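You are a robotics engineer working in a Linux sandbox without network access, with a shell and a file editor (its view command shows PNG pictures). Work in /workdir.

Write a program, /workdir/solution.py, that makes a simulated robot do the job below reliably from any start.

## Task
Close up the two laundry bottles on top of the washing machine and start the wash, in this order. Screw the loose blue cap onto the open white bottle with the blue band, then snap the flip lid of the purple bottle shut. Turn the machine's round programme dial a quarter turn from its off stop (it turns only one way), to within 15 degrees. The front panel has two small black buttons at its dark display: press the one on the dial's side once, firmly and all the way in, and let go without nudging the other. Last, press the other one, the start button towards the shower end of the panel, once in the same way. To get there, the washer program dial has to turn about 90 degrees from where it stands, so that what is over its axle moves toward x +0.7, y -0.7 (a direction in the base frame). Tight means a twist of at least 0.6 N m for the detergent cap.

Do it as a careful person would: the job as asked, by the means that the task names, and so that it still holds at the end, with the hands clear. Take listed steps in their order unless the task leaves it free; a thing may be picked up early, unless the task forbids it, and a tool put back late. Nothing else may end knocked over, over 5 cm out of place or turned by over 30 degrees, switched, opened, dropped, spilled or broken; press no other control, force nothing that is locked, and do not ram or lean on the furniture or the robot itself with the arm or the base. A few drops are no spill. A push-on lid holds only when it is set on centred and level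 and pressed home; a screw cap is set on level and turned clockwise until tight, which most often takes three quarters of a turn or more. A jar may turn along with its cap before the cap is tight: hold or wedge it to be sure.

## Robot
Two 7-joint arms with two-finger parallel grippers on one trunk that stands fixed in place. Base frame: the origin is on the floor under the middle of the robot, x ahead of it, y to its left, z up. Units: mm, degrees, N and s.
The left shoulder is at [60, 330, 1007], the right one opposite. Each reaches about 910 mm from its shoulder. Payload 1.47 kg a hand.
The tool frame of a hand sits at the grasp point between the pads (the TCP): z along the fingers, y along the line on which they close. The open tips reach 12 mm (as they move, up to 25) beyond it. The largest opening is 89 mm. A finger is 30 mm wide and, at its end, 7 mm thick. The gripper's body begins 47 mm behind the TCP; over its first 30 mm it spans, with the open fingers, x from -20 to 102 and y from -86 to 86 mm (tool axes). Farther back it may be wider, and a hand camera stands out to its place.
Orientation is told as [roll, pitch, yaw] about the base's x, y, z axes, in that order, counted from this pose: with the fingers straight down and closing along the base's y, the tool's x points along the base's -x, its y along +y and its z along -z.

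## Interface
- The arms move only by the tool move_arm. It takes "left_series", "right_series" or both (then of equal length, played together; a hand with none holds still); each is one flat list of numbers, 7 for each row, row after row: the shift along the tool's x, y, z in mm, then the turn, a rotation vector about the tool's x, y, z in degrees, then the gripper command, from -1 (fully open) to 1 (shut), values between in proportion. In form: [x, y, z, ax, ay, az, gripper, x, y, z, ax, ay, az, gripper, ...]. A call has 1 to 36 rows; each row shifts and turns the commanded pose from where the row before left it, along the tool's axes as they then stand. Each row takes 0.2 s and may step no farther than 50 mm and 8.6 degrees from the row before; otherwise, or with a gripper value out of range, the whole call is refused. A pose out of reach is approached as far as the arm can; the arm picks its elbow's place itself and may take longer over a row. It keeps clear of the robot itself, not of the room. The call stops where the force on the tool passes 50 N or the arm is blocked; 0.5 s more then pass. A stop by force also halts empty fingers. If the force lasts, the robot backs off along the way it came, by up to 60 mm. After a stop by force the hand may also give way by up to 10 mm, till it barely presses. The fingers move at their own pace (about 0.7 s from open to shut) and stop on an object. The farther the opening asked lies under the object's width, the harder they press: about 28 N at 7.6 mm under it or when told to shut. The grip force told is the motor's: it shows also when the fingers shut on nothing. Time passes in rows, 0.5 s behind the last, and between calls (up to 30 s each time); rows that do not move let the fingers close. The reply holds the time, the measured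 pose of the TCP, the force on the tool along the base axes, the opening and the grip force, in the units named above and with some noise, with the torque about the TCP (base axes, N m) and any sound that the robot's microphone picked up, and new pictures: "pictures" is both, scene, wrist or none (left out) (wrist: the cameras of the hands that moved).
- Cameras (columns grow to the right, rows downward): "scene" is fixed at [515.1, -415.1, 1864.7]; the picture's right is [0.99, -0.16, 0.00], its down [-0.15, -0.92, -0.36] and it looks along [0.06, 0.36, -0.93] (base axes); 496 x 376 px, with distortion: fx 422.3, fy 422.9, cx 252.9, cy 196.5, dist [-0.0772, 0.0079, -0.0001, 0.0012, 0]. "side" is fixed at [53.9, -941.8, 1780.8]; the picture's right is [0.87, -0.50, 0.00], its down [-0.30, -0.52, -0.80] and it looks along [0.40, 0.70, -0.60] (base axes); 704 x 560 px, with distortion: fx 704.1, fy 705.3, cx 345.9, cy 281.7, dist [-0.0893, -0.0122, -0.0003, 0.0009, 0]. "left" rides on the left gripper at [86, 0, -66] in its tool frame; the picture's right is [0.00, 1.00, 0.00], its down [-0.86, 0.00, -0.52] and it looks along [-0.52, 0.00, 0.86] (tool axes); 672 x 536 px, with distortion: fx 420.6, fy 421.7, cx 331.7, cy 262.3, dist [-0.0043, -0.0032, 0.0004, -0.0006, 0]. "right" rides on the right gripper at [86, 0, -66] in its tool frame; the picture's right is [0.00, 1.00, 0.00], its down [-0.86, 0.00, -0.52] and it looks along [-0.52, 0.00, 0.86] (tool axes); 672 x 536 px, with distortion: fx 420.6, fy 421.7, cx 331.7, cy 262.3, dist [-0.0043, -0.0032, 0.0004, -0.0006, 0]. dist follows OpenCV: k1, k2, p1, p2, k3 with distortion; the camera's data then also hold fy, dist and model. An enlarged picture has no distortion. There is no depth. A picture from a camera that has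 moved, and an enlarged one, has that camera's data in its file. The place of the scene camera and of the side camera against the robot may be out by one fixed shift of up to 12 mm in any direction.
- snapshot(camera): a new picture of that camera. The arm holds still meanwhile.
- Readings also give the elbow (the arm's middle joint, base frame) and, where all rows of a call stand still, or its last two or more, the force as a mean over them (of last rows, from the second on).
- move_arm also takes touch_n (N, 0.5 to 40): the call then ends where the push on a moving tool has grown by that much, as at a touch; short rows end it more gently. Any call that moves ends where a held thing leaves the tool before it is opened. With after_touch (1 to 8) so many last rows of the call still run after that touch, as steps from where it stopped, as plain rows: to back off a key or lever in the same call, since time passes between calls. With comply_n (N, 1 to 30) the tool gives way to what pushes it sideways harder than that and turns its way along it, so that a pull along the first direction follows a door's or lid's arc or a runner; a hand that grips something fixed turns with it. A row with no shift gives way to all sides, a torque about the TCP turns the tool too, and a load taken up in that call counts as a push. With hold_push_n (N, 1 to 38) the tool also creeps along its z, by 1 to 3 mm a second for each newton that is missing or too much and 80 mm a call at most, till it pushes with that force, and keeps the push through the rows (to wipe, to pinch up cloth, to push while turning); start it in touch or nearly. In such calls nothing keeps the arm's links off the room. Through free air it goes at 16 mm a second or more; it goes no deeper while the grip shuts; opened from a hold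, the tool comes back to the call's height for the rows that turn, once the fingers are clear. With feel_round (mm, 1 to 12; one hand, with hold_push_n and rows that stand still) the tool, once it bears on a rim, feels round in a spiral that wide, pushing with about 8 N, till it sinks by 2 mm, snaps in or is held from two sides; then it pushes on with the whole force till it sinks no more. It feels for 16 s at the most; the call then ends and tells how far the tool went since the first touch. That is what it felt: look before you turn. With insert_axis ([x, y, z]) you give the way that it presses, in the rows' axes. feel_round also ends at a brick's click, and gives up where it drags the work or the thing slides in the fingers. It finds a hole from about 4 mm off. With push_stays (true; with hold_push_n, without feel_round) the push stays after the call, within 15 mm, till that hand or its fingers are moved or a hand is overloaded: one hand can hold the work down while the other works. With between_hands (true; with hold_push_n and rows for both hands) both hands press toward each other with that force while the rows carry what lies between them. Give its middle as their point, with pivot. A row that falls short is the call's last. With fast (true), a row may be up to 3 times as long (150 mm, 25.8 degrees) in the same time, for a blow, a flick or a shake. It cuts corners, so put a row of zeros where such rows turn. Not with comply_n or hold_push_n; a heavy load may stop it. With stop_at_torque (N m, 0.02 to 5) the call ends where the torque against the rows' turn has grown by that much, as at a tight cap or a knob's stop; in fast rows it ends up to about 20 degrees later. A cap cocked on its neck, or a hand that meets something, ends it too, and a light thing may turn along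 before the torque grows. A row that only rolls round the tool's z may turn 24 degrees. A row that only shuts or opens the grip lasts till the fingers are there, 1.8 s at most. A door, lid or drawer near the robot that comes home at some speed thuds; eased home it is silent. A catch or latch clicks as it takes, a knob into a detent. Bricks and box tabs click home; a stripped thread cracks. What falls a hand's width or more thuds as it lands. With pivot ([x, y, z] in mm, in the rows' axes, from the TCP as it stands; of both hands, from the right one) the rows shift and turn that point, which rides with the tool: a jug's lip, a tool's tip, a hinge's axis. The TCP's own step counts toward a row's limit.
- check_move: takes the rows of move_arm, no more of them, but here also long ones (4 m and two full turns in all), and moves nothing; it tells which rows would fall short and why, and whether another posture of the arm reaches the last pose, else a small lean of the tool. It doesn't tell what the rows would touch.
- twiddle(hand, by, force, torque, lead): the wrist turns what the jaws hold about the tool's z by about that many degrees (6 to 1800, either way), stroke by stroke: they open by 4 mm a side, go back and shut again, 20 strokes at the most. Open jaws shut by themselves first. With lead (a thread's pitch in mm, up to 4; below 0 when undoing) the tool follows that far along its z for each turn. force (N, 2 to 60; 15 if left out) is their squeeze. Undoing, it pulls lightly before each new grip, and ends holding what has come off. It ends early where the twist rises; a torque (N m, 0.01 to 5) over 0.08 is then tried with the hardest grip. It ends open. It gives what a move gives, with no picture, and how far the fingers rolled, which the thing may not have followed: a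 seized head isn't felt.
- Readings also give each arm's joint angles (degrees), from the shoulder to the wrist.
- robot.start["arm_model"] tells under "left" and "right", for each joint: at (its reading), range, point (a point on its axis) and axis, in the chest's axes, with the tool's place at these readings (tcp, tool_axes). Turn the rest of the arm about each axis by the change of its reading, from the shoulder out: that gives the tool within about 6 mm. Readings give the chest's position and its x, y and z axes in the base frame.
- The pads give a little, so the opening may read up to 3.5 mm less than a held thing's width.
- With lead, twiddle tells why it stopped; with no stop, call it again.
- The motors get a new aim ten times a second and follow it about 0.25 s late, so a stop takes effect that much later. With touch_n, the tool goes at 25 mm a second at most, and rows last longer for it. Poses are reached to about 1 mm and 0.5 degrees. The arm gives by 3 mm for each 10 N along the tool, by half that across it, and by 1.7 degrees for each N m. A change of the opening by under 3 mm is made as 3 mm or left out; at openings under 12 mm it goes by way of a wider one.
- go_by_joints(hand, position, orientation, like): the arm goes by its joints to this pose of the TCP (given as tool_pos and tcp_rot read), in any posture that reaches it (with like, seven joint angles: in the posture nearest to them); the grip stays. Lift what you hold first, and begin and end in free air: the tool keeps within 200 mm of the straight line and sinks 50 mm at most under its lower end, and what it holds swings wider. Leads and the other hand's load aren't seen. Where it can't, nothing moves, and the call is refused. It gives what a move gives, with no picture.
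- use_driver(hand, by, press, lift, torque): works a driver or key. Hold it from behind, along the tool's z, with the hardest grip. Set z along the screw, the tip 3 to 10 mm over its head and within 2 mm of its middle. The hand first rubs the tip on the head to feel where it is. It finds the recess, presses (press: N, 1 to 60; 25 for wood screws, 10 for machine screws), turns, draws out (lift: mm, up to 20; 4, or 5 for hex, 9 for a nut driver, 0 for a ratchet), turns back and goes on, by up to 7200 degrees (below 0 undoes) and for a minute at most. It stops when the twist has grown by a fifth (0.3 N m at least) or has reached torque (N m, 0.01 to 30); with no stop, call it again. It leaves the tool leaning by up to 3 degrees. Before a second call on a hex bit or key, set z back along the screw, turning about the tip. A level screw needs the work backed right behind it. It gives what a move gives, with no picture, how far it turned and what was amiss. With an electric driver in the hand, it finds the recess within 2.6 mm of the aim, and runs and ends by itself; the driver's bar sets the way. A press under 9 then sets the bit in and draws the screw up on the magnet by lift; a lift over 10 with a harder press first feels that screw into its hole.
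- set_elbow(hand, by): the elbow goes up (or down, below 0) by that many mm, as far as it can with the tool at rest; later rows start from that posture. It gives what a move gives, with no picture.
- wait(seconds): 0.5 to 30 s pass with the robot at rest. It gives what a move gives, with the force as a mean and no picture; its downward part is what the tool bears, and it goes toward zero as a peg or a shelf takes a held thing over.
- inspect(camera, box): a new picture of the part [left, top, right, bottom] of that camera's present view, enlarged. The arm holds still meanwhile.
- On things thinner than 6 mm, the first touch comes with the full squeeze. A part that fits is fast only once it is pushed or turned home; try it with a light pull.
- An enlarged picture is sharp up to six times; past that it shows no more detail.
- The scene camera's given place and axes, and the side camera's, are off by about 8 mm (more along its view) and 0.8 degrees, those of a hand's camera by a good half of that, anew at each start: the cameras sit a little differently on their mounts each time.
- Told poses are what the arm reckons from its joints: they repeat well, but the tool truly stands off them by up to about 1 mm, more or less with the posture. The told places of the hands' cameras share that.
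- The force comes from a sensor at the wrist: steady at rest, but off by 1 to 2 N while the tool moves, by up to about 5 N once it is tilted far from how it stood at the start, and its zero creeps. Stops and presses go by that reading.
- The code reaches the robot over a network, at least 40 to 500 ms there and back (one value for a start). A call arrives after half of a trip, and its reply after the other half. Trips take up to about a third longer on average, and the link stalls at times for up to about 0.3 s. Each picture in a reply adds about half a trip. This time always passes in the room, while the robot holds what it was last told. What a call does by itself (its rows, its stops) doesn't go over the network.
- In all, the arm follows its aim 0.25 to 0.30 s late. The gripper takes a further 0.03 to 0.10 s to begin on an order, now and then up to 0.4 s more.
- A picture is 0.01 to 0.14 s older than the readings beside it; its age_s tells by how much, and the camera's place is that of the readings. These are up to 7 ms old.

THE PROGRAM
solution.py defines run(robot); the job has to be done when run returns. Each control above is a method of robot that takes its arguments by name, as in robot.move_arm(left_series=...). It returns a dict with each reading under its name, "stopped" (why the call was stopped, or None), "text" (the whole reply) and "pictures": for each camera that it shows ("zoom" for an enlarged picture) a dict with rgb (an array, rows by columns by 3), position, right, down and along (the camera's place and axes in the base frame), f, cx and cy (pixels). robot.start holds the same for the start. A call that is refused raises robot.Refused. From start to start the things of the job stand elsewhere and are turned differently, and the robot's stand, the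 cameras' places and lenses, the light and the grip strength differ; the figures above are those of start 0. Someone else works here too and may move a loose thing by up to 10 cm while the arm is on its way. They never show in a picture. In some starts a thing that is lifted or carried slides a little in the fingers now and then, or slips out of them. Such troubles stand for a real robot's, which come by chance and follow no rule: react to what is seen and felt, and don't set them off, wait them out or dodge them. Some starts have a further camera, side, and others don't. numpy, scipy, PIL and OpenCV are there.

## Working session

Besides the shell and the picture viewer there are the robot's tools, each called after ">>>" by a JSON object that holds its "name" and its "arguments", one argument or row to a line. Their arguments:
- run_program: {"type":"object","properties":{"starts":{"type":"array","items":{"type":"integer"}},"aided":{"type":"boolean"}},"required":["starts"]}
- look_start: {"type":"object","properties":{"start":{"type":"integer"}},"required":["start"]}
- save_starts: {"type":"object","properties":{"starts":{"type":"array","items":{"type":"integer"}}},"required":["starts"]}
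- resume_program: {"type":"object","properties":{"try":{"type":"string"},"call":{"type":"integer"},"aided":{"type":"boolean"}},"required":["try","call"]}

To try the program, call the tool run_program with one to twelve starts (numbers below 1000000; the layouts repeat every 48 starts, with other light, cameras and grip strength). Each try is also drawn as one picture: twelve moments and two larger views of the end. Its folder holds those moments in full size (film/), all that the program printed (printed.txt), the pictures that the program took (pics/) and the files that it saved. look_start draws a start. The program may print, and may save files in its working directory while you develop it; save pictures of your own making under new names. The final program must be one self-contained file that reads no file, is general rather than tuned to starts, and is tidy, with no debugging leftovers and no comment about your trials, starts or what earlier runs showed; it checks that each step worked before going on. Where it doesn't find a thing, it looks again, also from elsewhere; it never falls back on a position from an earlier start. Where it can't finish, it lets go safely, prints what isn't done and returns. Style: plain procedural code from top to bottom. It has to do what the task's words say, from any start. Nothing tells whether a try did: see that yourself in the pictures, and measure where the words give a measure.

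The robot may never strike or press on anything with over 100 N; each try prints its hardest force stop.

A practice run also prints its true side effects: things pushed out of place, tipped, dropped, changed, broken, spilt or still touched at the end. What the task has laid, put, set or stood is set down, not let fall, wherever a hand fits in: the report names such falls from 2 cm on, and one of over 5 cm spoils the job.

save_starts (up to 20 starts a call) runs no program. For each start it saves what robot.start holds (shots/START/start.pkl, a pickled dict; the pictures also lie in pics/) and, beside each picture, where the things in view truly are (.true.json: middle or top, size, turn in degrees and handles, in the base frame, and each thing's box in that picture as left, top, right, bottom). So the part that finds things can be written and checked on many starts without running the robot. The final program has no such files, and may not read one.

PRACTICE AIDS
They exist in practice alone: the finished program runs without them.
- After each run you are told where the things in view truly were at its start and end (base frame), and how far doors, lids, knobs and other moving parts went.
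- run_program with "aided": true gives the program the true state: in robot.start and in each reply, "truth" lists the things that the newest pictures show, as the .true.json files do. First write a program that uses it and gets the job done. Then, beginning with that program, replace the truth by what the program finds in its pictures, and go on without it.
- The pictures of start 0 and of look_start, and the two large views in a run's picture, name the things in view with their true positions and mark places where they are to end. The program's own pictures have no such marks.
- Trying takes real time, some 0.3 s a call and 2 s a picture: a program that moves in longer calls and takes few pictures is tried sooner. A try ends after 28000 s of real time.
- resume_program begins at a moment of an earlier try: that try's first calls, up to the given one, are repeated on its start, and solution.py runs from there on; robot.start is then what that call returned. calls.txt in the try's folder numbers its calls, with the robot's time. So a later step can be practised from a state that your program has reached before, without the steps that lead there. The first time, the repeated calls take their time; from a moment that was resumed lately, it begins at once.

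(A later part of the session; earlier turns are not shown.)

View /tmp/m.png

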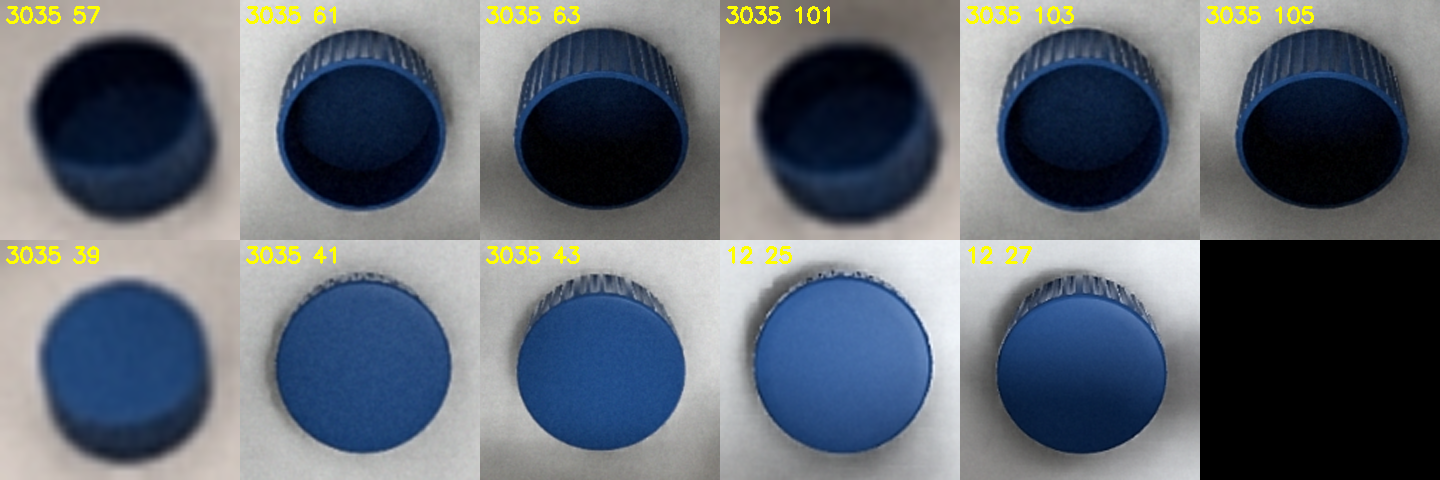

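```bash
cd /workdir && cat build.sh lg.sh && wc -l p*.py dbg.py && cat p1_core.py
```

```text
#!/bin/sh
cd /workdir; cat p1_core.py p2_vision.py p3_things.py p4_job.py $1 > solution.py; python -c "import ast;ast.parse(open('solution.py').read())"; wc -l solution.py
#!/bin/sh
# lg.sh RUN [grep pattern]
cat /workdir/runs/$1*/log.txt | grep -E -e "${2:-.}" | grep -v "set_opening" | cut -c1-${3:-170}
  510 p1_core.py
  259 p2_vision.py
  169 p3_things.py
  410 p4_job.py
   85 dbg.py
 1433 total
"""Close both laundry bottles on the washing machine and start the wash.

Millimetres, degrees, newtons. Once the washer is found, all geometry is in its frame: the origin is on the
floor under the dial's axle, x runs along the panel towards the shower, y into the machine, z up.
Poses are 4 x 4 matrices.
"""
from types import SimpleNamespace

import cv2
import numpy as np
from scipy.ndimage import map_coordinates
from scipy.optimize import least_squares
from scipy.sparse.csgraph import dijkstra
from scipy.spatial.transform import Rotation

HANDS = ("left", "right")
X, Y, Z = np.eye(3)
FULL_OPENING = 89.0

# Dimensions of the washer.
TOP = 850.0
TOP_SIDES, TOP_DEPTH = (-297.0, 297.0), 335.0
DISPLAY = (106.5, 275.0), (742.0, 824.0)
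DIAL, DIAL_SECTIONS = np.array([0, -20, 783.0]), [(-7, 22.5), (-3, 25.7), (3, 25.7), (6, 23)]
BUTTONS = {"temperature": np.array([135, -2.5, 758]), "start": np.array([248, -2.5, 758])}

# Dimensions of the things on it, each measured from the middle of its foot.
CAP_RADIUS, CAP_HEIGHT = 20.9, 22.0
BOTTLE_RADIUS, BAND, STRIPE = 40.0, (20.0, 35.0), 110.0
MOUTH_RADIUS, MOUTH_HEIGHT, CAP_SEAT, PITCH = 16.3, 190.0, 175.0, 4.0
PURPLE_SECTIONS = [(112, 46, 28.4), (155, 46, 28.4), (212.5, 29.5, 18)]
COLLAR_RADIUS, COLLAR = 18.4, (213.0, 231.0)
HINGE, LID, LID_OPEN = np.array([0, 18.8, 233]), (234.7, 240.0), 120.0

# A hand's camera in the tool frame, and the edges of one open finger that it sees: two ends, number of samples.
MOUNT = np.array([[0, -0.85584, -0.51724, 86.64], [1, 0, 0, 0], [0, -0.51724, 0.85584, -66.51], [0, 0, 0, 1]])
FINGER_EDGES = [((13.66, 52.35, 10.79), (13.68, 52.40, -0.19), 8), ((13.69, 53.42, -6.19), (13.73, 53.50, -21.16), 10),
                ((13.36, 51.50, 12.61), (13.36, 48.50, 12.61), 4), ((10.99, 44.53, 12.00), (-10.01, 44.56, 11.99), 12),
                ((-15.05, 44.34, 5.97), (-15.07, 44.28, -20.04), 14)]

# Furniture round the washer: name, lowest corner, highest corner, rounding.
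FURNITURE = [
    ("washer", (-298, -4, 0), (300, 600, TOP), 0),
    ("door", (-90, -35, 0), (90, 0, 734), 0),
    ("door", (-170, -50, 0), (170, 0, 716), 0),
    ("door", (-265, -60, 0), (265, 0, 670), 0),
    ("dial", (-18, -22, 765), (18, 0, 801), 8),
    ("shelves", (-322, 335, 0), (342, 600, 2200), 0),
    ("handles", (-45, 290, 1460), (75, 335, 1690), 0),
    ("jar", (204, 270, TOP), (204, 270, 975), 50),
    ("shower", (350, -440, 0), (1500, 700, 2200), 0),
    ("wall", (-2000, 560, 0), (2000, 900, 2500), 0),
    ("wall", (-2000, -1500, 0), (2000, -960, 2500), 0),
    ("wall", (-2000, -1500, 0), (-1120, 900, 2500), 0),
    ("floor", (-2000, -2000, 0), (2000, 2000, 560), 0),
]
# The robot's table, mast and head, and the space behind it, in the base frame.
TRUNK = [((-110, -455, 0), (165, 455, 740), 0), ((-70, 0, 0), (-70, 0, 1700), 35),
         ((-70, -40, 1620), (40, 40, 1900), 70), ((-900, -900, 0), (-290, 900, 2500), 0)]
# Rows of spheres that cover the right arm with all joints at zero (the left is its mirror image),
# measured from the shoulder: link, first centre, last centre, radius, count.
ARM_SPHERES = [
    (0, (0, 0, -200), (0, 0, 0), 66, 4), (1, (0, 80, 0), (0, 75, 70), 58, 2), (1, (0, 35, 115), (0, 0, 135), 54, 2),
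    (1, (0, 0, 180), (0, 0, 180), 48, 1), (2, (0, 5, 225), (45, 30, 288), 52, 3),
    (2, (52, -20, 293), (52, -20, 293), 48, 1), (3, (52, -65, 293), (52, -112, 293), 48, 2),
    (3, (15, -112, 332), (-25, -105, 372), 50, 2), (3, (-25, -55, 380), (-25, 8, 385), 52, 2),
    (3, (-25, 0, 435), (-25, 0, 480), 48, 2), (4, (-25, -35, 520), (-25, -55, 590), 42, 3),
    (4, (-25, -50, 635), (-25, 25, 635), 43, 3), (5, (-65, 0, 635), (-101, 0, 635), 44, 2),
    (5, (-101, 0, 670), (-101, 0, 740), 43, 3)]
PAD_SPHERES = 16
JOINT_WEIGHT = np.array([1.0, 1.0, 0.8, 0.8, 0.5, 0.5, 0.25])
TRAVEL_MARGIN = 30.0
STROKE, TIGHT = 90, 0.65

now = SimpleNamespace()


class Trouble(Exception):
    """A step could not be done."""


# ------------------------------------------------------------------ geometry

def unit(vector):
    return np.asarray(vector, float) / np.linalg.norm(vector)


def placed(pose, points):
    return np.asarray(points, float) @ pose[:3, :3].T + pose[:3, 3]


def shift(vector):
    pose = np.eye(4)
    pose[:3, 3] = vector
    return pose


def turn(axis, degrees, centre=(0, 0, 0)):
    pose = np.eye(4)
    pose[:3, :3] = Rotation.from_rotvec(unit(axis) * np.radians(degrees)).as_matrix()
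    pose[:3, 3] = centre - pose[:3, :3] @ centre
    return pose


def aimed(point, heading, dip, roll=0.0):
    """Tool pose at a point. With all angles zero it points along +y with its camera on top;
    heading turns it towards +x, dip points it down and roll turns it about its fingers."""
    level = np.eye(4)
    level[:3, :3] = np.stack([Z, X, Y], 1)
    return shift(point) @ turn(Z, -heading) @ turn(X, -dip) @ level @ turn(Z, roll)


def backed(pose, distance):
    return pose @ shift((0, 0, -distance))


def raised(pose, height):
    return shift((0, 0, height)) @ pose


def between(start, end, step=20.0, angle=5.0):
    """Poses along the straight move from start (left out) to end; both may be stacks of poses."""
    start, end = np.broadcast_arrays(start, end)
    move = end[..., :3, 3] - start[..., :3, 3]
    spin = Rotation.from_matrix(end[..., :3, :3] @ np.swapaxes(start[..., :3, :3], -1, -2)).as_rotvec()
    count = int(np.ceil(max(1, np.linalg.norm(move, axis=-1).max() / step,
                            np.degrees(np.linalg.norm(spin, axis=-1).max()) / angle)))
    poses = np.repeat(start[None], count, 0)
    for pose, part in zip(poses, np.arange(1, count + 1) / count):
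        pose[..., :3, 3] += move * part
        pose[..., :3, :3] = Rotation.from_rotvec(spin * part).as_matrix() @ start[..., :3, :3]
    return list(poses)


def ring(centre, radius, first=X, second=Y, count=48):
    angle = np.linspace(0, 2 * np.pi, count, endpoint=False)[:, None]
    return centre + radius * (np.cos(angle) * first + np.sin(angle) * second)


def apart(one, other):
    return np.linalg.norm((np.asarray(one) - other)[..., :2], axis=-1)


# ------------------------------------------------------------------ readings

def to_washer():
    return np.linalg.inv(now.washer)


def tool(hand):
    pose = shift(now.reading[hand + "_tool_pos"])
    pose[:3, :3] = Rotation.from_euler("xyz", now.reading[hand + "_tcp_rot"], degrees=True).as_matrix()
    return to_washer() @ pose @ turn(Y, 180)


def joints(hand):
    return np.array(now.reading[hand + "_joint angles"], float)


def opening(hand):
    return now.reading[hand + "_grip_width"]


def force(hand):
    return to_washer()[:3, :3] @ now.reading[hand + "_ft_force"]


def torque(hand):
    return to_washer()[:3, :3] @ now.reading[hand + "_ft_torque"]


def other_hand(hand):
    return HANDS[1 - HANDS.index(hand)]


def shoulder(hand):
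    return placed(to_washer(), now.arms[hand].points[0, :3])


# ------------------------------------------------------------------ arm model

def read_arm(start, hand):
    model = start["arm_model"][hand]
    chest = shift(start["chest position"])
    chest[:3, :3] = np.transpose(start["chest axes"])
    points = placed(chest, model["point"])
    axes = np.array([unit(chest[:3, :3] @ axis) for axis in model["axis"]])
    twists = np.zeros((7, 4, 4))
    twists[:, :3, :3] = np.cross(np.eye(3), axes[:, None])
    twists[:, :3, 3] = np.cross(points, axes)
    tcp = shift(model["tcp"])
    tcp[:3, :3] = Rotation.from_matrix(np.transpose(model["tool_axes"])).as_matrix()
    arm = SimpleNamespace(at=np.array(model["at"]), limits=np.array(model["range"]), twists=twists, axes=axes,
                          points=np.c_[points, np.ones(7)], tcp=chest @ tcp)
    at_zero = link_poses(arm, np.zeros((1, 7)), np.eye(4))[0]
    mirror = [1, -1 if hand == "left" else 1, 1]
    spheres = [(link, placed(np.linalg.inv(at_zero[link]), points[0] + centre * mirror), radius)
               for link, first, last, radius, count in ARM_SPHERES for centre in np.linspace(first, last, count)]
    arm.links, arm.centres, arm.radii = (np.array(column) for column in zip(*spheres))
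    return arm


def link_poses(arm, postures, frame):
    angle = np.radians(postures - arm.at)[..., None, None]
    poses = np.eye(4) + np.sin(angle) * arm.twists + (1 - np.cos(angle)) * (arm.twists @ arm.twists)
    for link in range(7):
        frame = poses[:, link] = frame @ poses[:, link]
    return poses


def tool_poses(hand, postures):
    arm = now.arms[hand]
    return link_poses(arm, np.atleast_2d(postures), to_washer())[:, 6] @ arm.tcp


def solve(hand, goals, postures, rounds):
    """Least joint motion from each posture to its goal pose. Returns the postures and which ones got there."""
    arm, frame = now.arms[hand], to_washer()
    postures = postures.copy()
    goals = np.broadcast_to(goals, (len(postures), 4, 4))
    active = np.arange(len(postures))
    for _ in range(rounds):
        links = link_poses(arm, postures[active], frame)
        pose, goal = links[:, 6] @ arm.tcp, goals[active]
        spin = Rotation.from_matrix(goal[:, :3, :3] @ pose[:, :3, :3].transpose(0, 2, 1)).as_rotvec()
        error = np.c_[goal[:, :3, 3] - pose[:, :3, 3], 200 * spin]
        off = np.linalg.norm(error, axis=1) > 0.7
        active, links, pose, error = active[off], links[off], pose[off], error[off]
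        if not len(active):
            break
        axes = np.einsum("nlij,lj->nli", links[..., :3, :3], arm.axes)
        levers = pose[:, None, :3, 3] - np.einsum("nlij,lj->nli", links[..., :3, :], arm.points)
        jacobian = np.concatenate([np.cross(axes, levers), 200 * axes], 2)
        damped = jacobian.transpose(0, 2, 1) @ jacobian + 60 * np.eye(6)
        change = np.degrees(jacobian @ np.linalg.solve(damped, error[..., None]))[..., 0]
        change *= np.minimum(1, 20 / np.abs(change).max(1, keepdims=True))
        postures[active] = np.clip(postures[active] + change, arm.limits[:, 0] + 5, arm.limits[:, 1] - 5)
    return postures, ~np.isin(np.arange(len(postures)), active)


def tip_reach(width):
    """How far the fingertips stand beyond the TCP at an opening."""
    return np.sqrt(55 ** 2 - (width / 2 - 9) ** 2) - 30


def hand_spheres(width):
    """Spheres (x, y, z, radius) that cover a hand, in its tool frame; the fingers' ends come first."""
    half, tip = width / 2, tip_reach(width)
    pads = [(x, side * (half + 4), tip - back, 7) for side in (-1, 1) for x in (-9, 9) for back in (6, 16, 26, 36)]
    links = [(0, side * y, z, radius) for side in (-1, 1)
             for y, z, radius in ((half + 10, tip - 50, 17), (half + 24, tip - 72, 19), (half / 2 + 32, -80, 20))]
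    body = [(0, y, -66, 21) for y in (-30, 0, 30)] + [(0, y, z, 37) for y in (-17, 17) for z in (-88, -118)]
    camera = [(92, 0, -78, 24), (62, 0, -103, 15), (-44, -10, -97, 25), (-44, 10, -97, 25)]
    return np.array(pads + links + body + camera, float)


def body_spheres(hand, postures, width):
    """Centres (posture, sphere, 3), radii and link numbers of the spheres of hand and arm."""
    arm, spheres = now.arms[hand], hand_spheres(width)
    links = np.r_[np.full(len(spheres), 6), arm.links]
    centres = np.r_[placed(arm.tcp, spheres[:, :3]), arm.centres]
    poses = link_poses(arm, postures, to_washer())
    moved = np.empty((len(postures), len(links), 3))
    for link in range(7):
        moved[:, links == link] = centres[links == link] @ poses[:, link, :3, :3].transpose(0, 2, 1) \
            + poses[:, link, None, :3, 3]
    return moved, np.r_[spheres[:, 3], arm.radii], links


def loose_things():
    """The things on the washer in the form of FURNITURE. Till all are found, the whole top counts as taken."""
    cap_top = MOUTH_HEIGHT if now.cap_height is None else now.cap_height + CAP_HEIGHT
    lid = placed(lid_pose(now.lid_angle), LID[0] * Z)
    capsules = {"bottle": [((0, 0, 0), 115, 41), ((0, 0, 0), cap_top - 10, 24)], "cap": [((0, 0, 0), 4, 26)],
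                "purple": [((-18, 0, 0), 165, 30), ((18, 0, 0), 165, 30), ((0, 0, 0), 190, 32), (lid, 0, 24)]}
    boxes = [(name, placed(pose, foot), placed(pose, foot) + length * Z, radius)
             for name, pose in now.things.items() for foot, length, radius in capsules.get(name, ())]
    if not {"bottle", "purple"} <= set(now.things):
        boxes.append(("unknown", (TOP_SIDES[0], 0, TOP), (TOP_SIDES[1], TOP_DEPTH, TOP + 280), 0))
    return boxes


def box_distance(points, low, high):
    outside = points - np.clip(points, low, high)
    return np.sqrt(np.einsum("...i,...i", outside, outside))


def sphere_gaps(centres, radii, others, other_radii):
    square = (centres ** 2).sum(-1)[..., None] + (others ** 2).sum(-1)[..., None, :] \
        - 2 * centres @ np.swapaxes(others, -1, -2)
    return np.sqrt(np.maximum(square, 0)) - radii[:, None] - other_radii


def clearance(hand, postures, width=None, touch=(), ignore=()):
    """Smallest gap between the arm and anything else, for each posture.
    The fingers' ends may meet the things named in touch; those named in ignore are left out."""
    centres, radii, links = body_spheres(hand, np.atleast_2d(postures), opening(hand) if width is None else width)
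    gaps = np.full(centres.shape[:2], np.inf)
    for name, low, high, rounding in FURNITURE + loose_things():
        if name not in ignore:
            part = slice(PAD_SPHERES if name in touch else 0, None)
            gaps[:, part] = np.minimum(gaps[:, part], box_distance(centres[:, part], low, high) - rounding)
    in_base = placed(now.washer, centres)
    for low, high, rounding in TRUNK:
        gaps = np.minimum(gaps, box_distance(in_base, low, high) - rounding - 10)
    gaps = (gaps - radii)[:, links > 0].min(1)
    if "other arm" not in ignore:
        other = other_hand(hand)
        others, spare = body_spheres(other, joints(other)[None], opening(other)), 8 * (links < 6)
        gaps = np.minimum(gaps, sphere_gaps(centres, radii + spare, others[0][0], others[1] + spare).min((1, 2)))
    hand_end = (links == 6) & (np.arange(len(links)) >= PAD_SPHERES // 2)
    for far, near, spare in ((links >= 4, links <= 1, 10), (links == 6, (links == 2) | (links == 3), 5),
                             (hand_end & (radii < 30), links == 4, -10)):
        gaps = np.minimum(gaps, sphere_gaps(centres[:, far], radii[far], centres[:, near], radii[near]).min((1, 2))
                          - spare)
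    return gaps


# ------------------------------------------------------------------ planning

def trace(hand, postures, waypoints, **shape):
    """Follow straight tool moves through the waypoints (posture, waypoint, 4, 4) as the arm would.
    Returns the last postures and, for each, the least clearance (-inf if it falls short) and joint reserve."""
    limits, postures = now.arms[hand].limits, postures.copy()
    gaps, reserve = np.full(len(postures), np.inf), np.full(len(postures), np.inf)
    last = tool_poses(hand, postures)
    for waypoint in np.swapaxes(waypoints, 0, 1):
        for poses in between(last, waypoint):
            alive = np.flatnonzero(gaps > 0)
            if not len(alive):
                return postures, gaps, reserve
            after, reached = solve(hand, poses[alive], postures[alive], 8)
            reached &= np.abs(after - postures[alive]).max(1) < 22
            postures[alive] = after
            gaps[alive] = np.where(reached, np.minimum(gaps[alive], clearance(hand, after, **shape)), -np.inf)
            to_limit = np.minimum(after - limits[:, 0], limits[:, 1] - after).min(1)
            reserve[alive] = np.minimum(reserve[alive], np.minimum(to_limit, after[:, 3] - 12))
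        last = waypoint
    return postures, gaps, reserve


def choose(hand, routes, costs=0.0, least=6.0, **shape):
    """Plans that run one of the routes (lists of tool poses), the best first: it keeps clearest of everything and
    begins near the present posture. The other arm counts only while it holds something; else it can make way."""
    routes, limits, here = np.array(routes), now.arms[hand].limits, joints(hand)
    costs = np.broadcast_to(costs, len(routes))
    aside = () if now.holding[other_hand(hand)] else ("other arm",)
    wrists = routes[..., :3, 3] - 247 * routes[..., :3, 2]
    in_reach = np.flatnonzero((np.linalg.norm(wrists - shoulder(hand), axis=-1) < 700).all(1))
    if not len(in_reach):
        return []
    index = np.tile(in_reach, max(4, 600 // len(in_reach)))
    spread = now.random.choice([15, 40, 80], (len(index), 1)) * (np.arange(len(index)) >= len(in_reach))[:, None]
    seeds = np.clip(here + spread * now.random.normal(size=(len(index), 7)), limits[:, 0] + 20, limits[:, 1] - 20)
    entries, reached = solve(hand, routes[index, 0], seeds, 40)
    entry_gaps = clearance(hand, entries, ignore=aside)
    keep = reached & (entry_gaps > least)
    if not keep.any():
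        return []
    index, entries, entry_gaps = index[keep], entries[keep], entry_gaps[keep]
    _, gaps, reserve = trace(hand, entries, routes[index], **{**shape, "ignore": shape.get("ignore", ()) + aside})
    effort = np.linalg.norm((entries - here) * JOINT_WEIGHT, axis=1)
    score = (np.minimum(gaps, 20) + 0.3 * np.minimum(np.minimum(gaps, entry_gaps), 40) + 0.6 * np.minimum(reserve, 25)
             - 0.07 * effort - costs[index])
    order = [i for i in np.argsort(-score) if gaps[i] > least and reserve[i] > 6]
    return [SimpleNamespace(hand=hand, route=routes[index[i]], entry=entries[i], score=score[i], gap=gaps[i],
                            reserve=reserve[i], shape=shape) for i in order[:6]]


def choose_among(hands, routes, *arguments, **shape):
    plans = [plan for hand in hands for plan in choose(hand, routes, *arguments, **shape)]
    return sorted(plans, key=lambda plan: -plan.score)


def joint_steps(start, end, step):
    count = max(1, int(np.ceil(np.abs((end - start) * [1, 1, 1, 1, 1, 1, 0.4]).max() / step)))
    return np.linspace(start, end, count + 1)[1:]


def joint_way(hand, goal):
    """Postures that lead clear of everything to the goal posture (shortest way in a random roadmap), or None."""
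    ends, limits = np.array([joints(hand), goal]), now.arms[hand].limits
    end_gaps = clearance(hand, ends)

    def spare(postures):
        from_ends = np.linalg.norm((postures[:, None] - ends) * JOINT_WEIGHT, axis=2)
        return clearance(hand, postures) - np.minimum(TRAVEL_MARGIN, (end_gaps - 2 + 0.5 * from_ends).min(1))

    for spread in (12, 25, 45):
        nodes = ends[0] + now.random.random((400, 1)) * (ends[1] - ends[0]) + now.random.normal(0, spread, (400, 7))
        nodes = np.clip(nodes, limits[:, 0] + 12, limits[:, 1] - 12)
        nodes = np.r_[ends, nodes[spare(nodes) > 5][:80]]
        length = np.linalg.norm((nodes[:, None] - nodes) * JOINT_WEIGHT, axis=2) ** 1.1 + 8
        checked = set()
        for _ in range(200):
            before = dijkstra(length, indices=1, return_predecessors=True)[1]
            if before[0] < 0:
                break
            way = [0]
            while way[-1] != 1:
                way.append(before[way[-1]])
            for edge in zip(way, way[1:]):
                if edge not in checked and spare(joint_steps(*nodes[list(edge)], 2.5)).min() < 0:
                    length[edge] = length[edge[::-1]] = 0
                    break
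                checked.add(edge)
            else:
                return nodes[way]
    return None


# ------------------------------------------------------------------ moving

def call(control, **arguments):
    now.reading = {**now.reading, "pictures": {}, "heard": "", **getattr(now.robot, control)(**arguments)}
    now.clicks += "click" in now.reading["heard"]
    return now.reading


def play(hand, rows, **options):
    """Run rows of tool steps (x, y, z, ax, ay, az) at the hand's present grip. Returns why they stopped, or None."""
    for first in range(0, len(rows), 36):
        series = [float(value) for row in rows[first:first + 36] for value in (*row, now.grip[hand])]
        if call("move_arm", **{hand + "_series": series}, **options)["stopped"]:
            return now.reading["stopped"]
    return None


def glide(hand, *waypoints, step=30.0, angle=7.0, **options):
    """Move the tool in straight lines through the waypoints. Returns why it stopped, or None."""
    poses = [tool(hand)]
    for waypoint in waypoints:
        poses += between(poses[-1], waypoint, step, angle)
    steps = [np.linalg.inv(before) @ after for before, after in zip(poses, poses[1:])]
    rows = [np.r_[each[:3, 3], Rotation.from_matrix(each[:3, :3]).as_rotvec(degrees=True)] for each in steps]
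    return play(hand, rows, **options)


def set_opening(hand, width, **options):
    now.grip[hand] = 1 - 2 * width / FULL_OPENING
    return play(hand, np.zeros((2, 6)), **options)


def walk(hand, way):
    """Go along a joint way in short steps; in long ones the arm may settle for quite another posture."""
    if way is None:
        return False
    for posture in np.concatenate([joint_steps(start, end, 10) for start, end in zip(way, way[1:])]):
        pose = now.washer @ tool_poses(hand, posture)[0] @ turn(Y, 180)
        angles = Rotation.from_matrix(pose[:3, :3]).as_euler("xyz", degrees=True)
        try:
            call("go_by_joints", hand=hand, position=pose[:3, 3].tolist(), orientation=angles.tolist(),
                 like=posture.tolist())
        except now.robot.Refused:
            return False
        if now.reading["stopped"] or np.abs(joints(hand) - posture).max() > 12:
            return False
    return True


def runs_well(plan, posture):
    """Whether the plan's route can be run from a posture about as well as planned, with the other arm where it is."""
    _, gap, reserve = trace(plan.hand, posture[None], plan.route[None], **plan.shape)
    return gap[0] > min(0.8 * plan.gap, 20) and reserve[0] > min(0.8 * plan.reserve, 15)


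def go_to(plan):
    """Bring the hand to the first pose of a plan: straight if that will do, else by a way round."""
    hand = plan.hand
    end, gap, reserve = trace(hand, joints(hand)[None], plan.route[None, :1])
    end_gap = min(clearance(hand, [joints(hand), plan.entry]).min() - 2, TRAVEL_MARGIN)
    if gap[0] > max(end_gap, 0) and reserve[0] > 6 and runs_well(plan, end[0]):
        if glide(hand, plan.route[0]):
            return False
    elif not runs_well(plan, plan.entry) or not walk(hand, joint_way(hand, plan.entry)):
        return False
    return np.abs(tool(hand) - plan.route[0]).max() < 3 and runs_well(plan, joints(hand))


def park(hand):
    """Take an arm back to its own side of the robot."""
    side = 1 if hand == "left" else -1
    poses = [to_washer() @ aimed((ahead, side * out, 1270), heading, 90)
             for ahead in (240, 300) for out in (400, 470) for heading in range(0, 360, 45)]
    return any(go_to(plan) for plan in choose(hand, [[pose] for pose in poses], least=20))


def enter(plans):
    """Bring a hand to the first pose of the best plan that it finds a way to, and return that plan."""
    parked = set()
    for plan in plans:
        other = other_hand(plan.hand)
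        if go_to(plan):
            return plan
        if not now.holding[other] and other not in parked:
            parked.add(other)
            if park(other) and go_to(plan):
                return plan
    raise Trouble("the arms find no clear way there")


def begin(robot):
    now.robot, now.reading, now.random = robot, robot.start, np.random.default_rng(0)
    now.washer, now.things, now.cap_height, now.lid_angle = np.eye(4), {}, None, LID_OPEN
    now.arms = {hand: read_arm(robot.start, hand) for hand in HANDS}
    now.grip, now.holding = dict.fromkeys(HANDS, -1.0), dict.fromkeys(HANDS)
    now.clicks, now.turned, now.bottle_home, now.off_stop, now.pressed = 0, 0.0, None, None, set()
    now.mounts, now.mount_fit, now.brightest = {}, dict.fromkeys(HANDS, 0.55), {}
    for hand in HANDS:
        calibrate(hand, robot.start["pictures"][hand])
```

```bash
cd /workdir && cat p4_job.py
```

```text
# ------------------------------------------------------------------ taking hold

def move(hand, *waypoints, **options):
    if glide(hand, *waypoints, **options):
        raise Trouble("the " + hand + " hand was stopped on its way")


def plans_at(pose, hands, routes, **options):
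    return choose_among(hands, pose @ np.array(routes), **options)


def approach(name, hands, **routes):
    """Bring a hand before a thing on one of the routes (given in the thing's frame), looking at it from the first
    two poses and starting over if it has been moved. Returns the hand and the route as the thing now stands."""
    if name not in now.things:
        find_again(name)
    for _ in range(3):
        planned = now.things[name]
        plan = enter(plans_at(planned, hands, **routes))
        hand, route = plan.hand, plan.route
        for stage in (0, 1):
            if stage and glide(hand, route[1]):
                break
            seen = look(hand, name)
            route = now.things[name] @ np.linalg.inv(planned) @ plan.route
            if not seen or np.abs(route - plan.route).max() > 12:
                break
        else:
            return hand, route
        move(hand, plan.route[0])
        if not look(hand, name):
            find_again(name)
    raise Trouble("the " + name + " could not be approached")


def find_again(name):
    if name == "panel":
        return find_panel()
    return survey([name], [hand for hand in HANDS if now.holding[hand] != "bottle"])


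def take(hand, name, route, widths):
    """Go in from the second pose of a route to the third and grip. Comes out again if that finds nothing to hold."""
    if not glide(hand, route[2], step=8, touch_n=6):
        set_opening(hand, 0)
        if widths[0] < opening(hand) < widths[1]:
            now.holding[hand] = name
            return
    set_opening(hand, min(widths[1] + 20, FULL_OPENING))
    move(hand, route[1], route[0])
    raise Trouble("the " + name + " could not be gripped")


def release(hand, width, distance):
    set_opening(hand, width)
    now.holding[hand] = None
    move(hand, backed(tool(hand), distance))
    set_opening(hand, FULL_OPENING)


def pinch(height, heading, dip):
    """The tool pose that grips a cap or neck, with the fingers' lowest corners just above its lower rim."""
    ahead = 12 * np.cos(np.radians(dip)) - 15 * np.sin(np.radians(dip))
    return turn(Z, -heading) @ aimed((0, ahead, height + 4), 0, dip) @ shift((15, 0, -tip_reach(2 * CAP_RADIUS)))


def way_in(pose, far=110, near=45):
    return [backed(pose, far), backed(pose, near), pose]


def free_spots(radius, goal):
    """Places on the washer's top with room for a thing of that radius, the nearest to a goal first."""
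    grid = np.stack(np.meshgrid(np.arange(-230, 231, 35), np.arange(70, 290, 35), TOP), -1).reshape(-1, 3)
    return [spot for spot in grid[np.argsort(apart(grid, goal))] if room(spot) > radius]


def room(points):
    """How far each point on the washer's top is from the shelves and from all things but the white bottle."""
    return np.min([box_distance(points, low, high) - rounding for name, low, high, rounding in FURNITURE + loose_things()
                   if name in ("cap", "purple", "jar", "shelves")], 0)


# ------------------------------------------------------------------ moving the white bottle

def holding_routes():
    grips = [(heading, dip) for heading in range(-40, 141, 12) for dip in (0, 6)]
    return dict(routes=[way_in(aimed((80 - dip) * Z, heading, dip), 120, 70) for heading, dip in grips],
                costs=[0.3 * dip for _, dip in grips], width=FULL_OPENING, ignore=("bottle",))


def screwing_routes():
    grips = [pinch(CAP_SEAT, heading, 90) for heading in range(0, 360, 15)]
    return dict(routes=[way_in(grip, 90) + [grip @ turn(Z, STROKE)] for grip in grips], width=64, touch=("bottle",))


def carrying_routes(way):
    grips = [(heading, dip) for heading in range(-30, 151, 12) for dip in (0, 15, 30, 50, 70)]
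    poses = [pinch(CAP_SEAT - 5, *grip) for grip in grips]
    ends = [shift(way) @ pose for pose in poses]
    return dict(routes=[way_in(pose, 100) + [raised(pose, 8), raised(end, 8), end, backed(end, 70)]
                        for pose, end in zip(poses, ends)],
                costs=[0.1 * abs(dip - 30) for _, dip in grips], width=64, ignore=("bottle",))


def find_work_spot():
    """The place nearest to the white bottle where one hand can screw while the other holds; and that hand."""
    standing_at = now.things["bottle"]
    place = standing_at[:3, 3]
    try:
        for spot, reach, least in [(place, 640, 12)] + [(spot, 615, 20) for spot in free_spots(90, place)]:
            pose = now.things["bottle"] = shift(spot)
            for capper in sorted(HANDS, key=lambda hand: apart(shoulder(hand), spot)):
                if (apart(shoulder(capper), spot) < reach and apart(shoulder(other_hand(capper)), spot) < reach + 210
                        and plans_at(pose, [capper], least=least, **screwing_routes())
                        and plans_at(pose, [other_hand(capper)], least=least, **holding_routes())):
                    return spot, capper
    finally:
        now.things["bottle"] = standing_at
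    raise Trouble("there is no place where both hands reach the white bottle")


def next_leg(goal):
    """The routes that take the white bottle in a straight line to a goal, or else as near to it as can be."""
    pose, place = now.things["bottle"], now.things["bottle"][:3, 3]
    gaps = [plan.gap for plan in plans_at(pose, HANDS, least=1, **carrying_routes(np.zeros(3)))]
    for spot in [goal, *ring(goal, 15, count=8), *ring(goal, 28, count=8), *free_spots(BOTTLE_RADIUS + 20, goal)]:
        if (gaps and apart(spot, goal) < apart(place, goal) - 5 and room(spot) > BOTTLE_RADIUS + 15
                and room(line(place, spot, 30)).min() > min(BOTTLE_RADIUS + 12, room(place) - 2)):
            plans = plans_at(pose, HANDS, least=min(0.7 * max(gaps), 10), **carrying_routes(spot - place))
            routes = [np.linalg.inv(pose) @ plan.route for plan in plans if plan.reserve > 15]
            if routes:
                return dict(routes=routes[:4], least=1, **plans[0].shape)
    raise Trouble("the white bottle can't be carried")


def carry_bottle(goal):
    """Take the white bottle by its neck and stand it at a goal, or nearer to it. Leaves it if it has been moved."""
    place = now.things["bottle"][:3, 3]
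    hand, route = approach("bottle", HANDS, **next_leg(goal))
    if apart(now.things["bottle"][:3, 3], place) > 20:
        return move(hand, route[0])
    set_opening(hand, 64)
    take(hand, "bottle", route, (30, 47))
    if now.bottle_home is None:
        now.bottle_home = now.things["bottle"][:3, 3]
    glide(hand, route[3], route[4], step=12)
    glide(hand, raised(tool(hand), route[5][2, 3] - tool(hand)[2, 3] - 1), step=2, touch_n=6)
    now.things["bottle"] = shift(np.r_[tool(hand)[:2, 3] - route[2][:2, 3], 0]) @ now.things["bottle"]
    release(hand, 64, 70)
    return look(hand, "bottle") or find_again("bottle")


def bring_bottle_in_reach():
    """Returns the hand that is to screw."""
    for _ in range(5):
        spot, capper = find_work_spot()
        if apart(spot, now.things["bottle"][:3, 3]) < 1:
            return capper
        carry_bottle(spot)
    raise Trouble("the white bottle could not be brought within reach")


def put_bottle_back():
    for _ in range(5):
        if now.bottle_home is None or apart(now.bottle_home, now.things["bottle"][:3, 3]) < 38:
            return
        carry_bottle(now.bottle_home)
    raise Trouble("the white bottle is not back in its place")


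# ------------------------------------------------------------------ the white bottle's cap

def cap_in_hand(hand, guess):
    """The held cap's pose in the tool frame as the latest view shows it. It can slide and tilt between the pads."""
    view = SimpleNamespace(**{**vars(now.view), "depth": np.full(now.view.depth.shape, np.inf)})
    pose, _ = align(view, tool(hand) @ guess, cap_outline, (4, 0.5, 4, 0, 4, 0), 8)
    return np.linalg.inv(tool(hand)) @ pose


def pick_cap(hand):
    """Lift the cap. Returns its pose in the tool frame, with its y along the tool's, and how it first looked there."""
    grips = [(heading, dip) for heading in range(0, 360, 20) for dip in (90, 75, 60, 45)]
    poses = [pinch(0, *grip) for grip in grips]
    _, route = approach("cap", [hand], routes=[way_in(pose) + [raised(pose, 60)] for pose in poses],
                        costs=[0.5 * (90 - dip) for _, dip in grips], width=64, touch=("cap", "washer"))
    set_opening(hand, 64)
    take(hand, "cap", route, (38, 47))
    cap, now.cap_taken_at = now.things.pop("cap"), tool(hand)
    cap[:3, :3] = np.c_[np.cross(route[2][:3, 1], Z), route[2][:3, 1], Z]
    in_hand = np.linalg.inv(tool(hand)) @ cap
    in_hand[1, 3] = 0
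    now.view = snapshot(hand)
    first_seen = cap_in_hand(hand, in_hand)
    move(hand, route[3], step=15)
    return in_hand, first_seen


def set_cap_on():
    """Fetch the cap and set it on the bottle's neck; where it lands on the rim, feel round for the middle."""
    if now.cap_height is not None:
        return
    hand = bring_bottle_in_reach()
    in_hand, seen = pick_cap(hand)
    for _ in range(3):
        poses = [turn(Z, angle) @ raised(np.linalg.inv(in_hand), MOUTH_HEIGHT) for angle in range(0, 360, 15)]
        _, route = approach("bottle", [hand], touch=("bottle",),
                            routes=[way_in(pose, 110, 90)[:2] + [raised(pose, 10), raised(pose, -15)] for pose in poses])
        if opening(hand) < 38:
            raise Trouble("the cap has slipped out of the fingers")
        slide = cap_in_hand(hand, seen) @ np.linalg.inv(seen)
        in_hand, seen, route = slide @ in_hand, slide @ seen, route @ np.linalg.inv(slide)
        if slide[0, 0] > np.cos(np.radians(4)):
            break
    for offset in (np.zeros(3), *ring(np.zeros(3), 2.5, count=6)):
        move(hand, shift(offset) @ route[2], step=15)
        if not glide(hand, shift(offset) @ raised(route[3], -6), step=2, touch_n=3):
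            break
        if (tool(hand) @ in_hand)[2, 3] < TOP + CAP_SEAT + 6:
            now.cap_height = CAP_SEAT
            return release(hand, 64, 90)
    move(hand, route[2], route[1])
    raise Trouble("the cap does not go onto the neck")


def screw_cap():
    """One hand holds the bottle; the other turns the cap, stroke by stroke, till it is tight."""
    capper = bring_bottle_in_reach()
    holder = other_hand(capper)
    take(holder, "bottle", approach("bottle", [holder], **holding_routes())[1], (60, 85))
    _, route = approach("bottle", [capper], **screwing_routes())
    set_opening(capper, 56)
    tight = False
    for _ in range(9):
        grip = raised(route[2], -PITCH * min(now.turned / 360, 1))
        move(capper, grip, step=10, angle=8)
        slack = torque(capper)[2]
        now.holding[capper] = "bottle"
        set_opening(capper, 0)
        stopped = play(capper, [(0, 0, PITCH * 3 / 360, 0, 0, 3)] * (STROKE // 3), stop_at_torque=0.85)
        tight = "torque" in (stopped or "") or torque(capper)[2] - slack > TIGHT + 0.1
        now.turned += Rotation.from_matrix(grip[:3, :3].T @ tool(capper)[:3, :3]).as_rotvec(degrees=True)[2]
        set_opening(capper, 56)
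        if tight:
            break
    release(capper, 56, 90)
    now.cap_height = CAP_SEAT - PITCH
    look(capper, "bottle")
    release(holder, FULL_OPENING, 110)
    if not tight:
        raise Trouble("the cap does not come tight")


# ------------------------------------------------------------------ the purple bottle's lid

def lid_route(heading, dip):
    """Shut fingers come in behind the open lid, sweep it over and stop just above its front."""
    corner = placed(aimed((0, 0, 0), heading, dip), (-15, 7 * np.sign(heading), tip_reach(0)))
    points = [placed(lid_pose(angle), HINGE + (past * np.sign(heading), -lever, 8))
              for angle, lever, past in ((150, 40, 6), (110, 32, 6), (90, 32, 6), (70, 32, 6), (50, 33, 6), (30, 37, 4),
                                         (15, 44, 1))]
    poses = [aimed(point - corner, heading, dip) for point in points]
    return [backed(poses[0], 90), backed(poses[0], 60), *poses, raised(poses[-1], -12), raised(poses[-1], 30),
            backed(raised(poses[-1], 30), 90)]


def shut_lid():
    if now.lid_angle == 0:
        return
    ways = [(heading, dip) for heading in (50, 65, 80, 95, 110, 125, -55, -75, -95) for dip in (6, 12, 20, 30, 40)]
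    hand, route = approach("purple", HANDS, routes=[lid_route(*way) for way in ways], width=0, touch=("purple",),
                           costs=[0.15 * abs(abs(heading) - 90) + 0.15 * abs(dip - 25) for heading, dip in ways])
    set_opening(hand, 0)
    clicks, push = now.clicks, 0
    if not glide(hand, *route[2:-3], step=5, touch_n=6) and glide(hand, raised(route[-3], -6), step=2, touch_n=4):
        for push in (20, 28, 34, 38):
            play(hand, np.zeros((12, 6)), hold_push_n=push, insert_axis=(tool(hand)[:3, :3].T @ -Z).tolist())
            if now.clicks > clicks:
                now.lid_angle = 0
                break
    move(hand, raised(tool(hand), 20 + 1.2 * push), step=10)
    move(hand, backed(tool(hand), 90))
    set_opening(hand, FULL_OPENING)
    if now.lid_angle or not look(hand, "purple"):
        raise Trouble("the lid does not snap shut")


# ------------------------------------------------------------------ the panel

def pointer_angle():
    """Where the dial's red mark points in the latest view, clockwise from straight up."""
    angles = np.radians(np.arange(0, 360, 2))
    spokes = np.c_[np.sin(angles), 0 * angles, np.cos(angles)]
    points = DIAL + DIAL_SECTIONS[0][0] * Y + np.arange(10, 21)[:, None, None] * spokes
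    red = np.nan_to_num(lookup(now.view, "red", placed(from_camera(now.view, now.things["panel"]), points))).mean(0)
    if red.max() < 0.1:
        raise Trouble("the dial's mark is not to be seen")
    middle = np.clip(red - 0.5 * red.max(), 0, None) @ spokes
    return np.degrees(np.arctan2(middle[0], middle[2]))


def turn_dial():
    """Turn the dial till its mark stands a quarter turn clockwise of where it first stood."""
    routes, costs = [], []
    for dip in (0, 15, 30):
        for roll in range(-135, 46, 15):
            grip = turn(Y, roll, DIAL) @ backed(aimed(DIAL, 0, dip), 15)
            turns = [turn(Y, angle, DIAL) @ grip for angle in (30, 60, 90)]
            routes.append(way_in(grip, 80, 40) + turns + [backed(turns[-1], 70)])
            costs.append(0.15 * dip)
    hand, route = approach("panel", HANDS, routes=routes, costs=costs, least=2, width=66, touch=("dial",))
    if now.off_stop is None:
        now.off_stop = pointer_angle()
    by, dial = now.off_stop + 90 - pointer_angle(), placed(now.things["panel"], DIAL)
    if abs(by) < 8:
        return move(hand, route[0])
    set_opening(hand, 66)
    take(hand, "dial", route, (46, 56))
    glide(hand, *(turn(now.things["panel"][:3, 1], angle, dial) @ route[2] for angle in np.linspace(0, by, 19)[1:]))
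    release(hand, 66, 70)
    if not look(hand, "panel") or abs(now.off_stop + 90 - pointer_angle()) > 8:
        raise Trouble("the dial does not stand at a quarter turn")


def digits():
    """How bright the display is, place by place, in the latest view."""
    points = np.stack(np.meshgrid(np.arange(135, 246, 2), 0, np.arange(778, 816, 2)), -1).reshape(-1, 3)
    return -lookup(now.view, "dark", placed(from_camera(now.view, now.things["panel"]), points))


def press_button(name):
    """Press with one edge of the shut fingers' ends, which lies parallel to the panel. The press has counted
    if the button clicked or the display changed; it is then never repeated."""
    if name in now.pressed:
        return
    ways = [(roll, tilt) for roll in range(-60, 61, 20) for tilt in (18, 28, 38, 48)]
    poses = [shift(BUTTONS[name]) @ turn(Y, roll) @ aimed((0, 0, 0), 0, tilt) @ shift((-15, 0, -tip_reach(0)))
             for roll, tilt in ways]
    hand, route = approach("panel", HANDS, routes=[way_in(pose, 110, 70)[:2] + [shift(-10 * Y) @ pose, pose] for pose in poses],
                           costs=[0.1 * abs(roll) + 0.3 * tilt for roll, tilt in ways], width=0, touch=("washer",))
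    set_opening(hand, 0)
    look(hand, "panel")
    before = digits()
    move(hand, route[2], step=15)
    normal = now.things["panel"][:3, 1]
    inward, slack = np.r_[tool(hand)[:3, :3].T @ normal, 0, 0, 0], force(hand)
    depth, push, firm, clicks = 0, 0, 36, now.clicks
    while push < firm and depth < 50:
        stopped = play(hand, [1.5 * inward] * (2 if depth else 6))
        depth, push = depth + (3 if depth else 9), (slack - force(hand)) @ normal
        if now.clicks > clicks and name not in now.pressed:
            firm = np.clip(push + 12, 18, firm)
            now.pressed.add(name)
        if stopped:
            break
    play(hand, [-depth / 4 * inward] * 4)
    move(hand, route[1])
    if look(hand, "panel") and np.mean(np.abs(digits() - before) > 0.4) > 0.12:
        now.pressed.add(name)
    move(hand, route[0])
    set_opening(hand, FULL_OPENING)
    if name not in now.pressed:
        del now.things["panel"]
        raise Trouble("the " + name + " button did not answer")


# ------------------------------------------------------------------ the job

def let_go():
    """Open both hands. A held cap is first put back on the washer's top; from anything else the hand draws back."""
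    for hand in sorted(HANDS, key=lambda hand: -tool(hand)[2, 3]):
        if now.holding[hand] == "cap" and opening(hand) > 30:
            enter(choose(hand, [way_in(now.cap_taken_at)], touch=("washer",)))
            glide(hand, raised(now.cap_taken_at, -3), step=5, touch_n=3)
        if now.holding[hand]:
            release(hand, FULL_OPENING, 90 * (opening(hand) > 30))
        set_opening(hand, FULL_OPENING)


def attempt(step):
    """Try a step up to four times; each step takes up the work where it stands. Returns whether it is done."""
    for _ in range(4):
        try:
            step()
            return True
        except (Trouble, now.robot.Refused) as trouble:
            print("Trouble:", trouble)
        try:
            let_go()
        except (Trouble, now.robot.Refused) as trouble:
            print("Trouble in letting go:", trouble)
    return False


def run(robot):
    begin(robot)
    steps = [("find the washer and the things on it", find_everything), ("set the cap on", set_cap_on),
             ("screw the cap tight", screw_cap), ("shut the flip lid", shut_lid),
             ("put the white bottle back", put_bottle_back), ("turn the dial", turn_dial),
             ("press the temperature button", lambda: press_button("temperature")),
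             ("press the start button", lambda: press_button("start"))]
    undone = []
    for number, (task, step) in enumerate(steps):
        if not attempt(step):
            undone.append(task)
            if step is not put_bottle_back:
                undone += [later for later, _ in steps[number + 1:]]
                break
    print("Not done: " + "; ".join(undone) if undone else "All done.")
```

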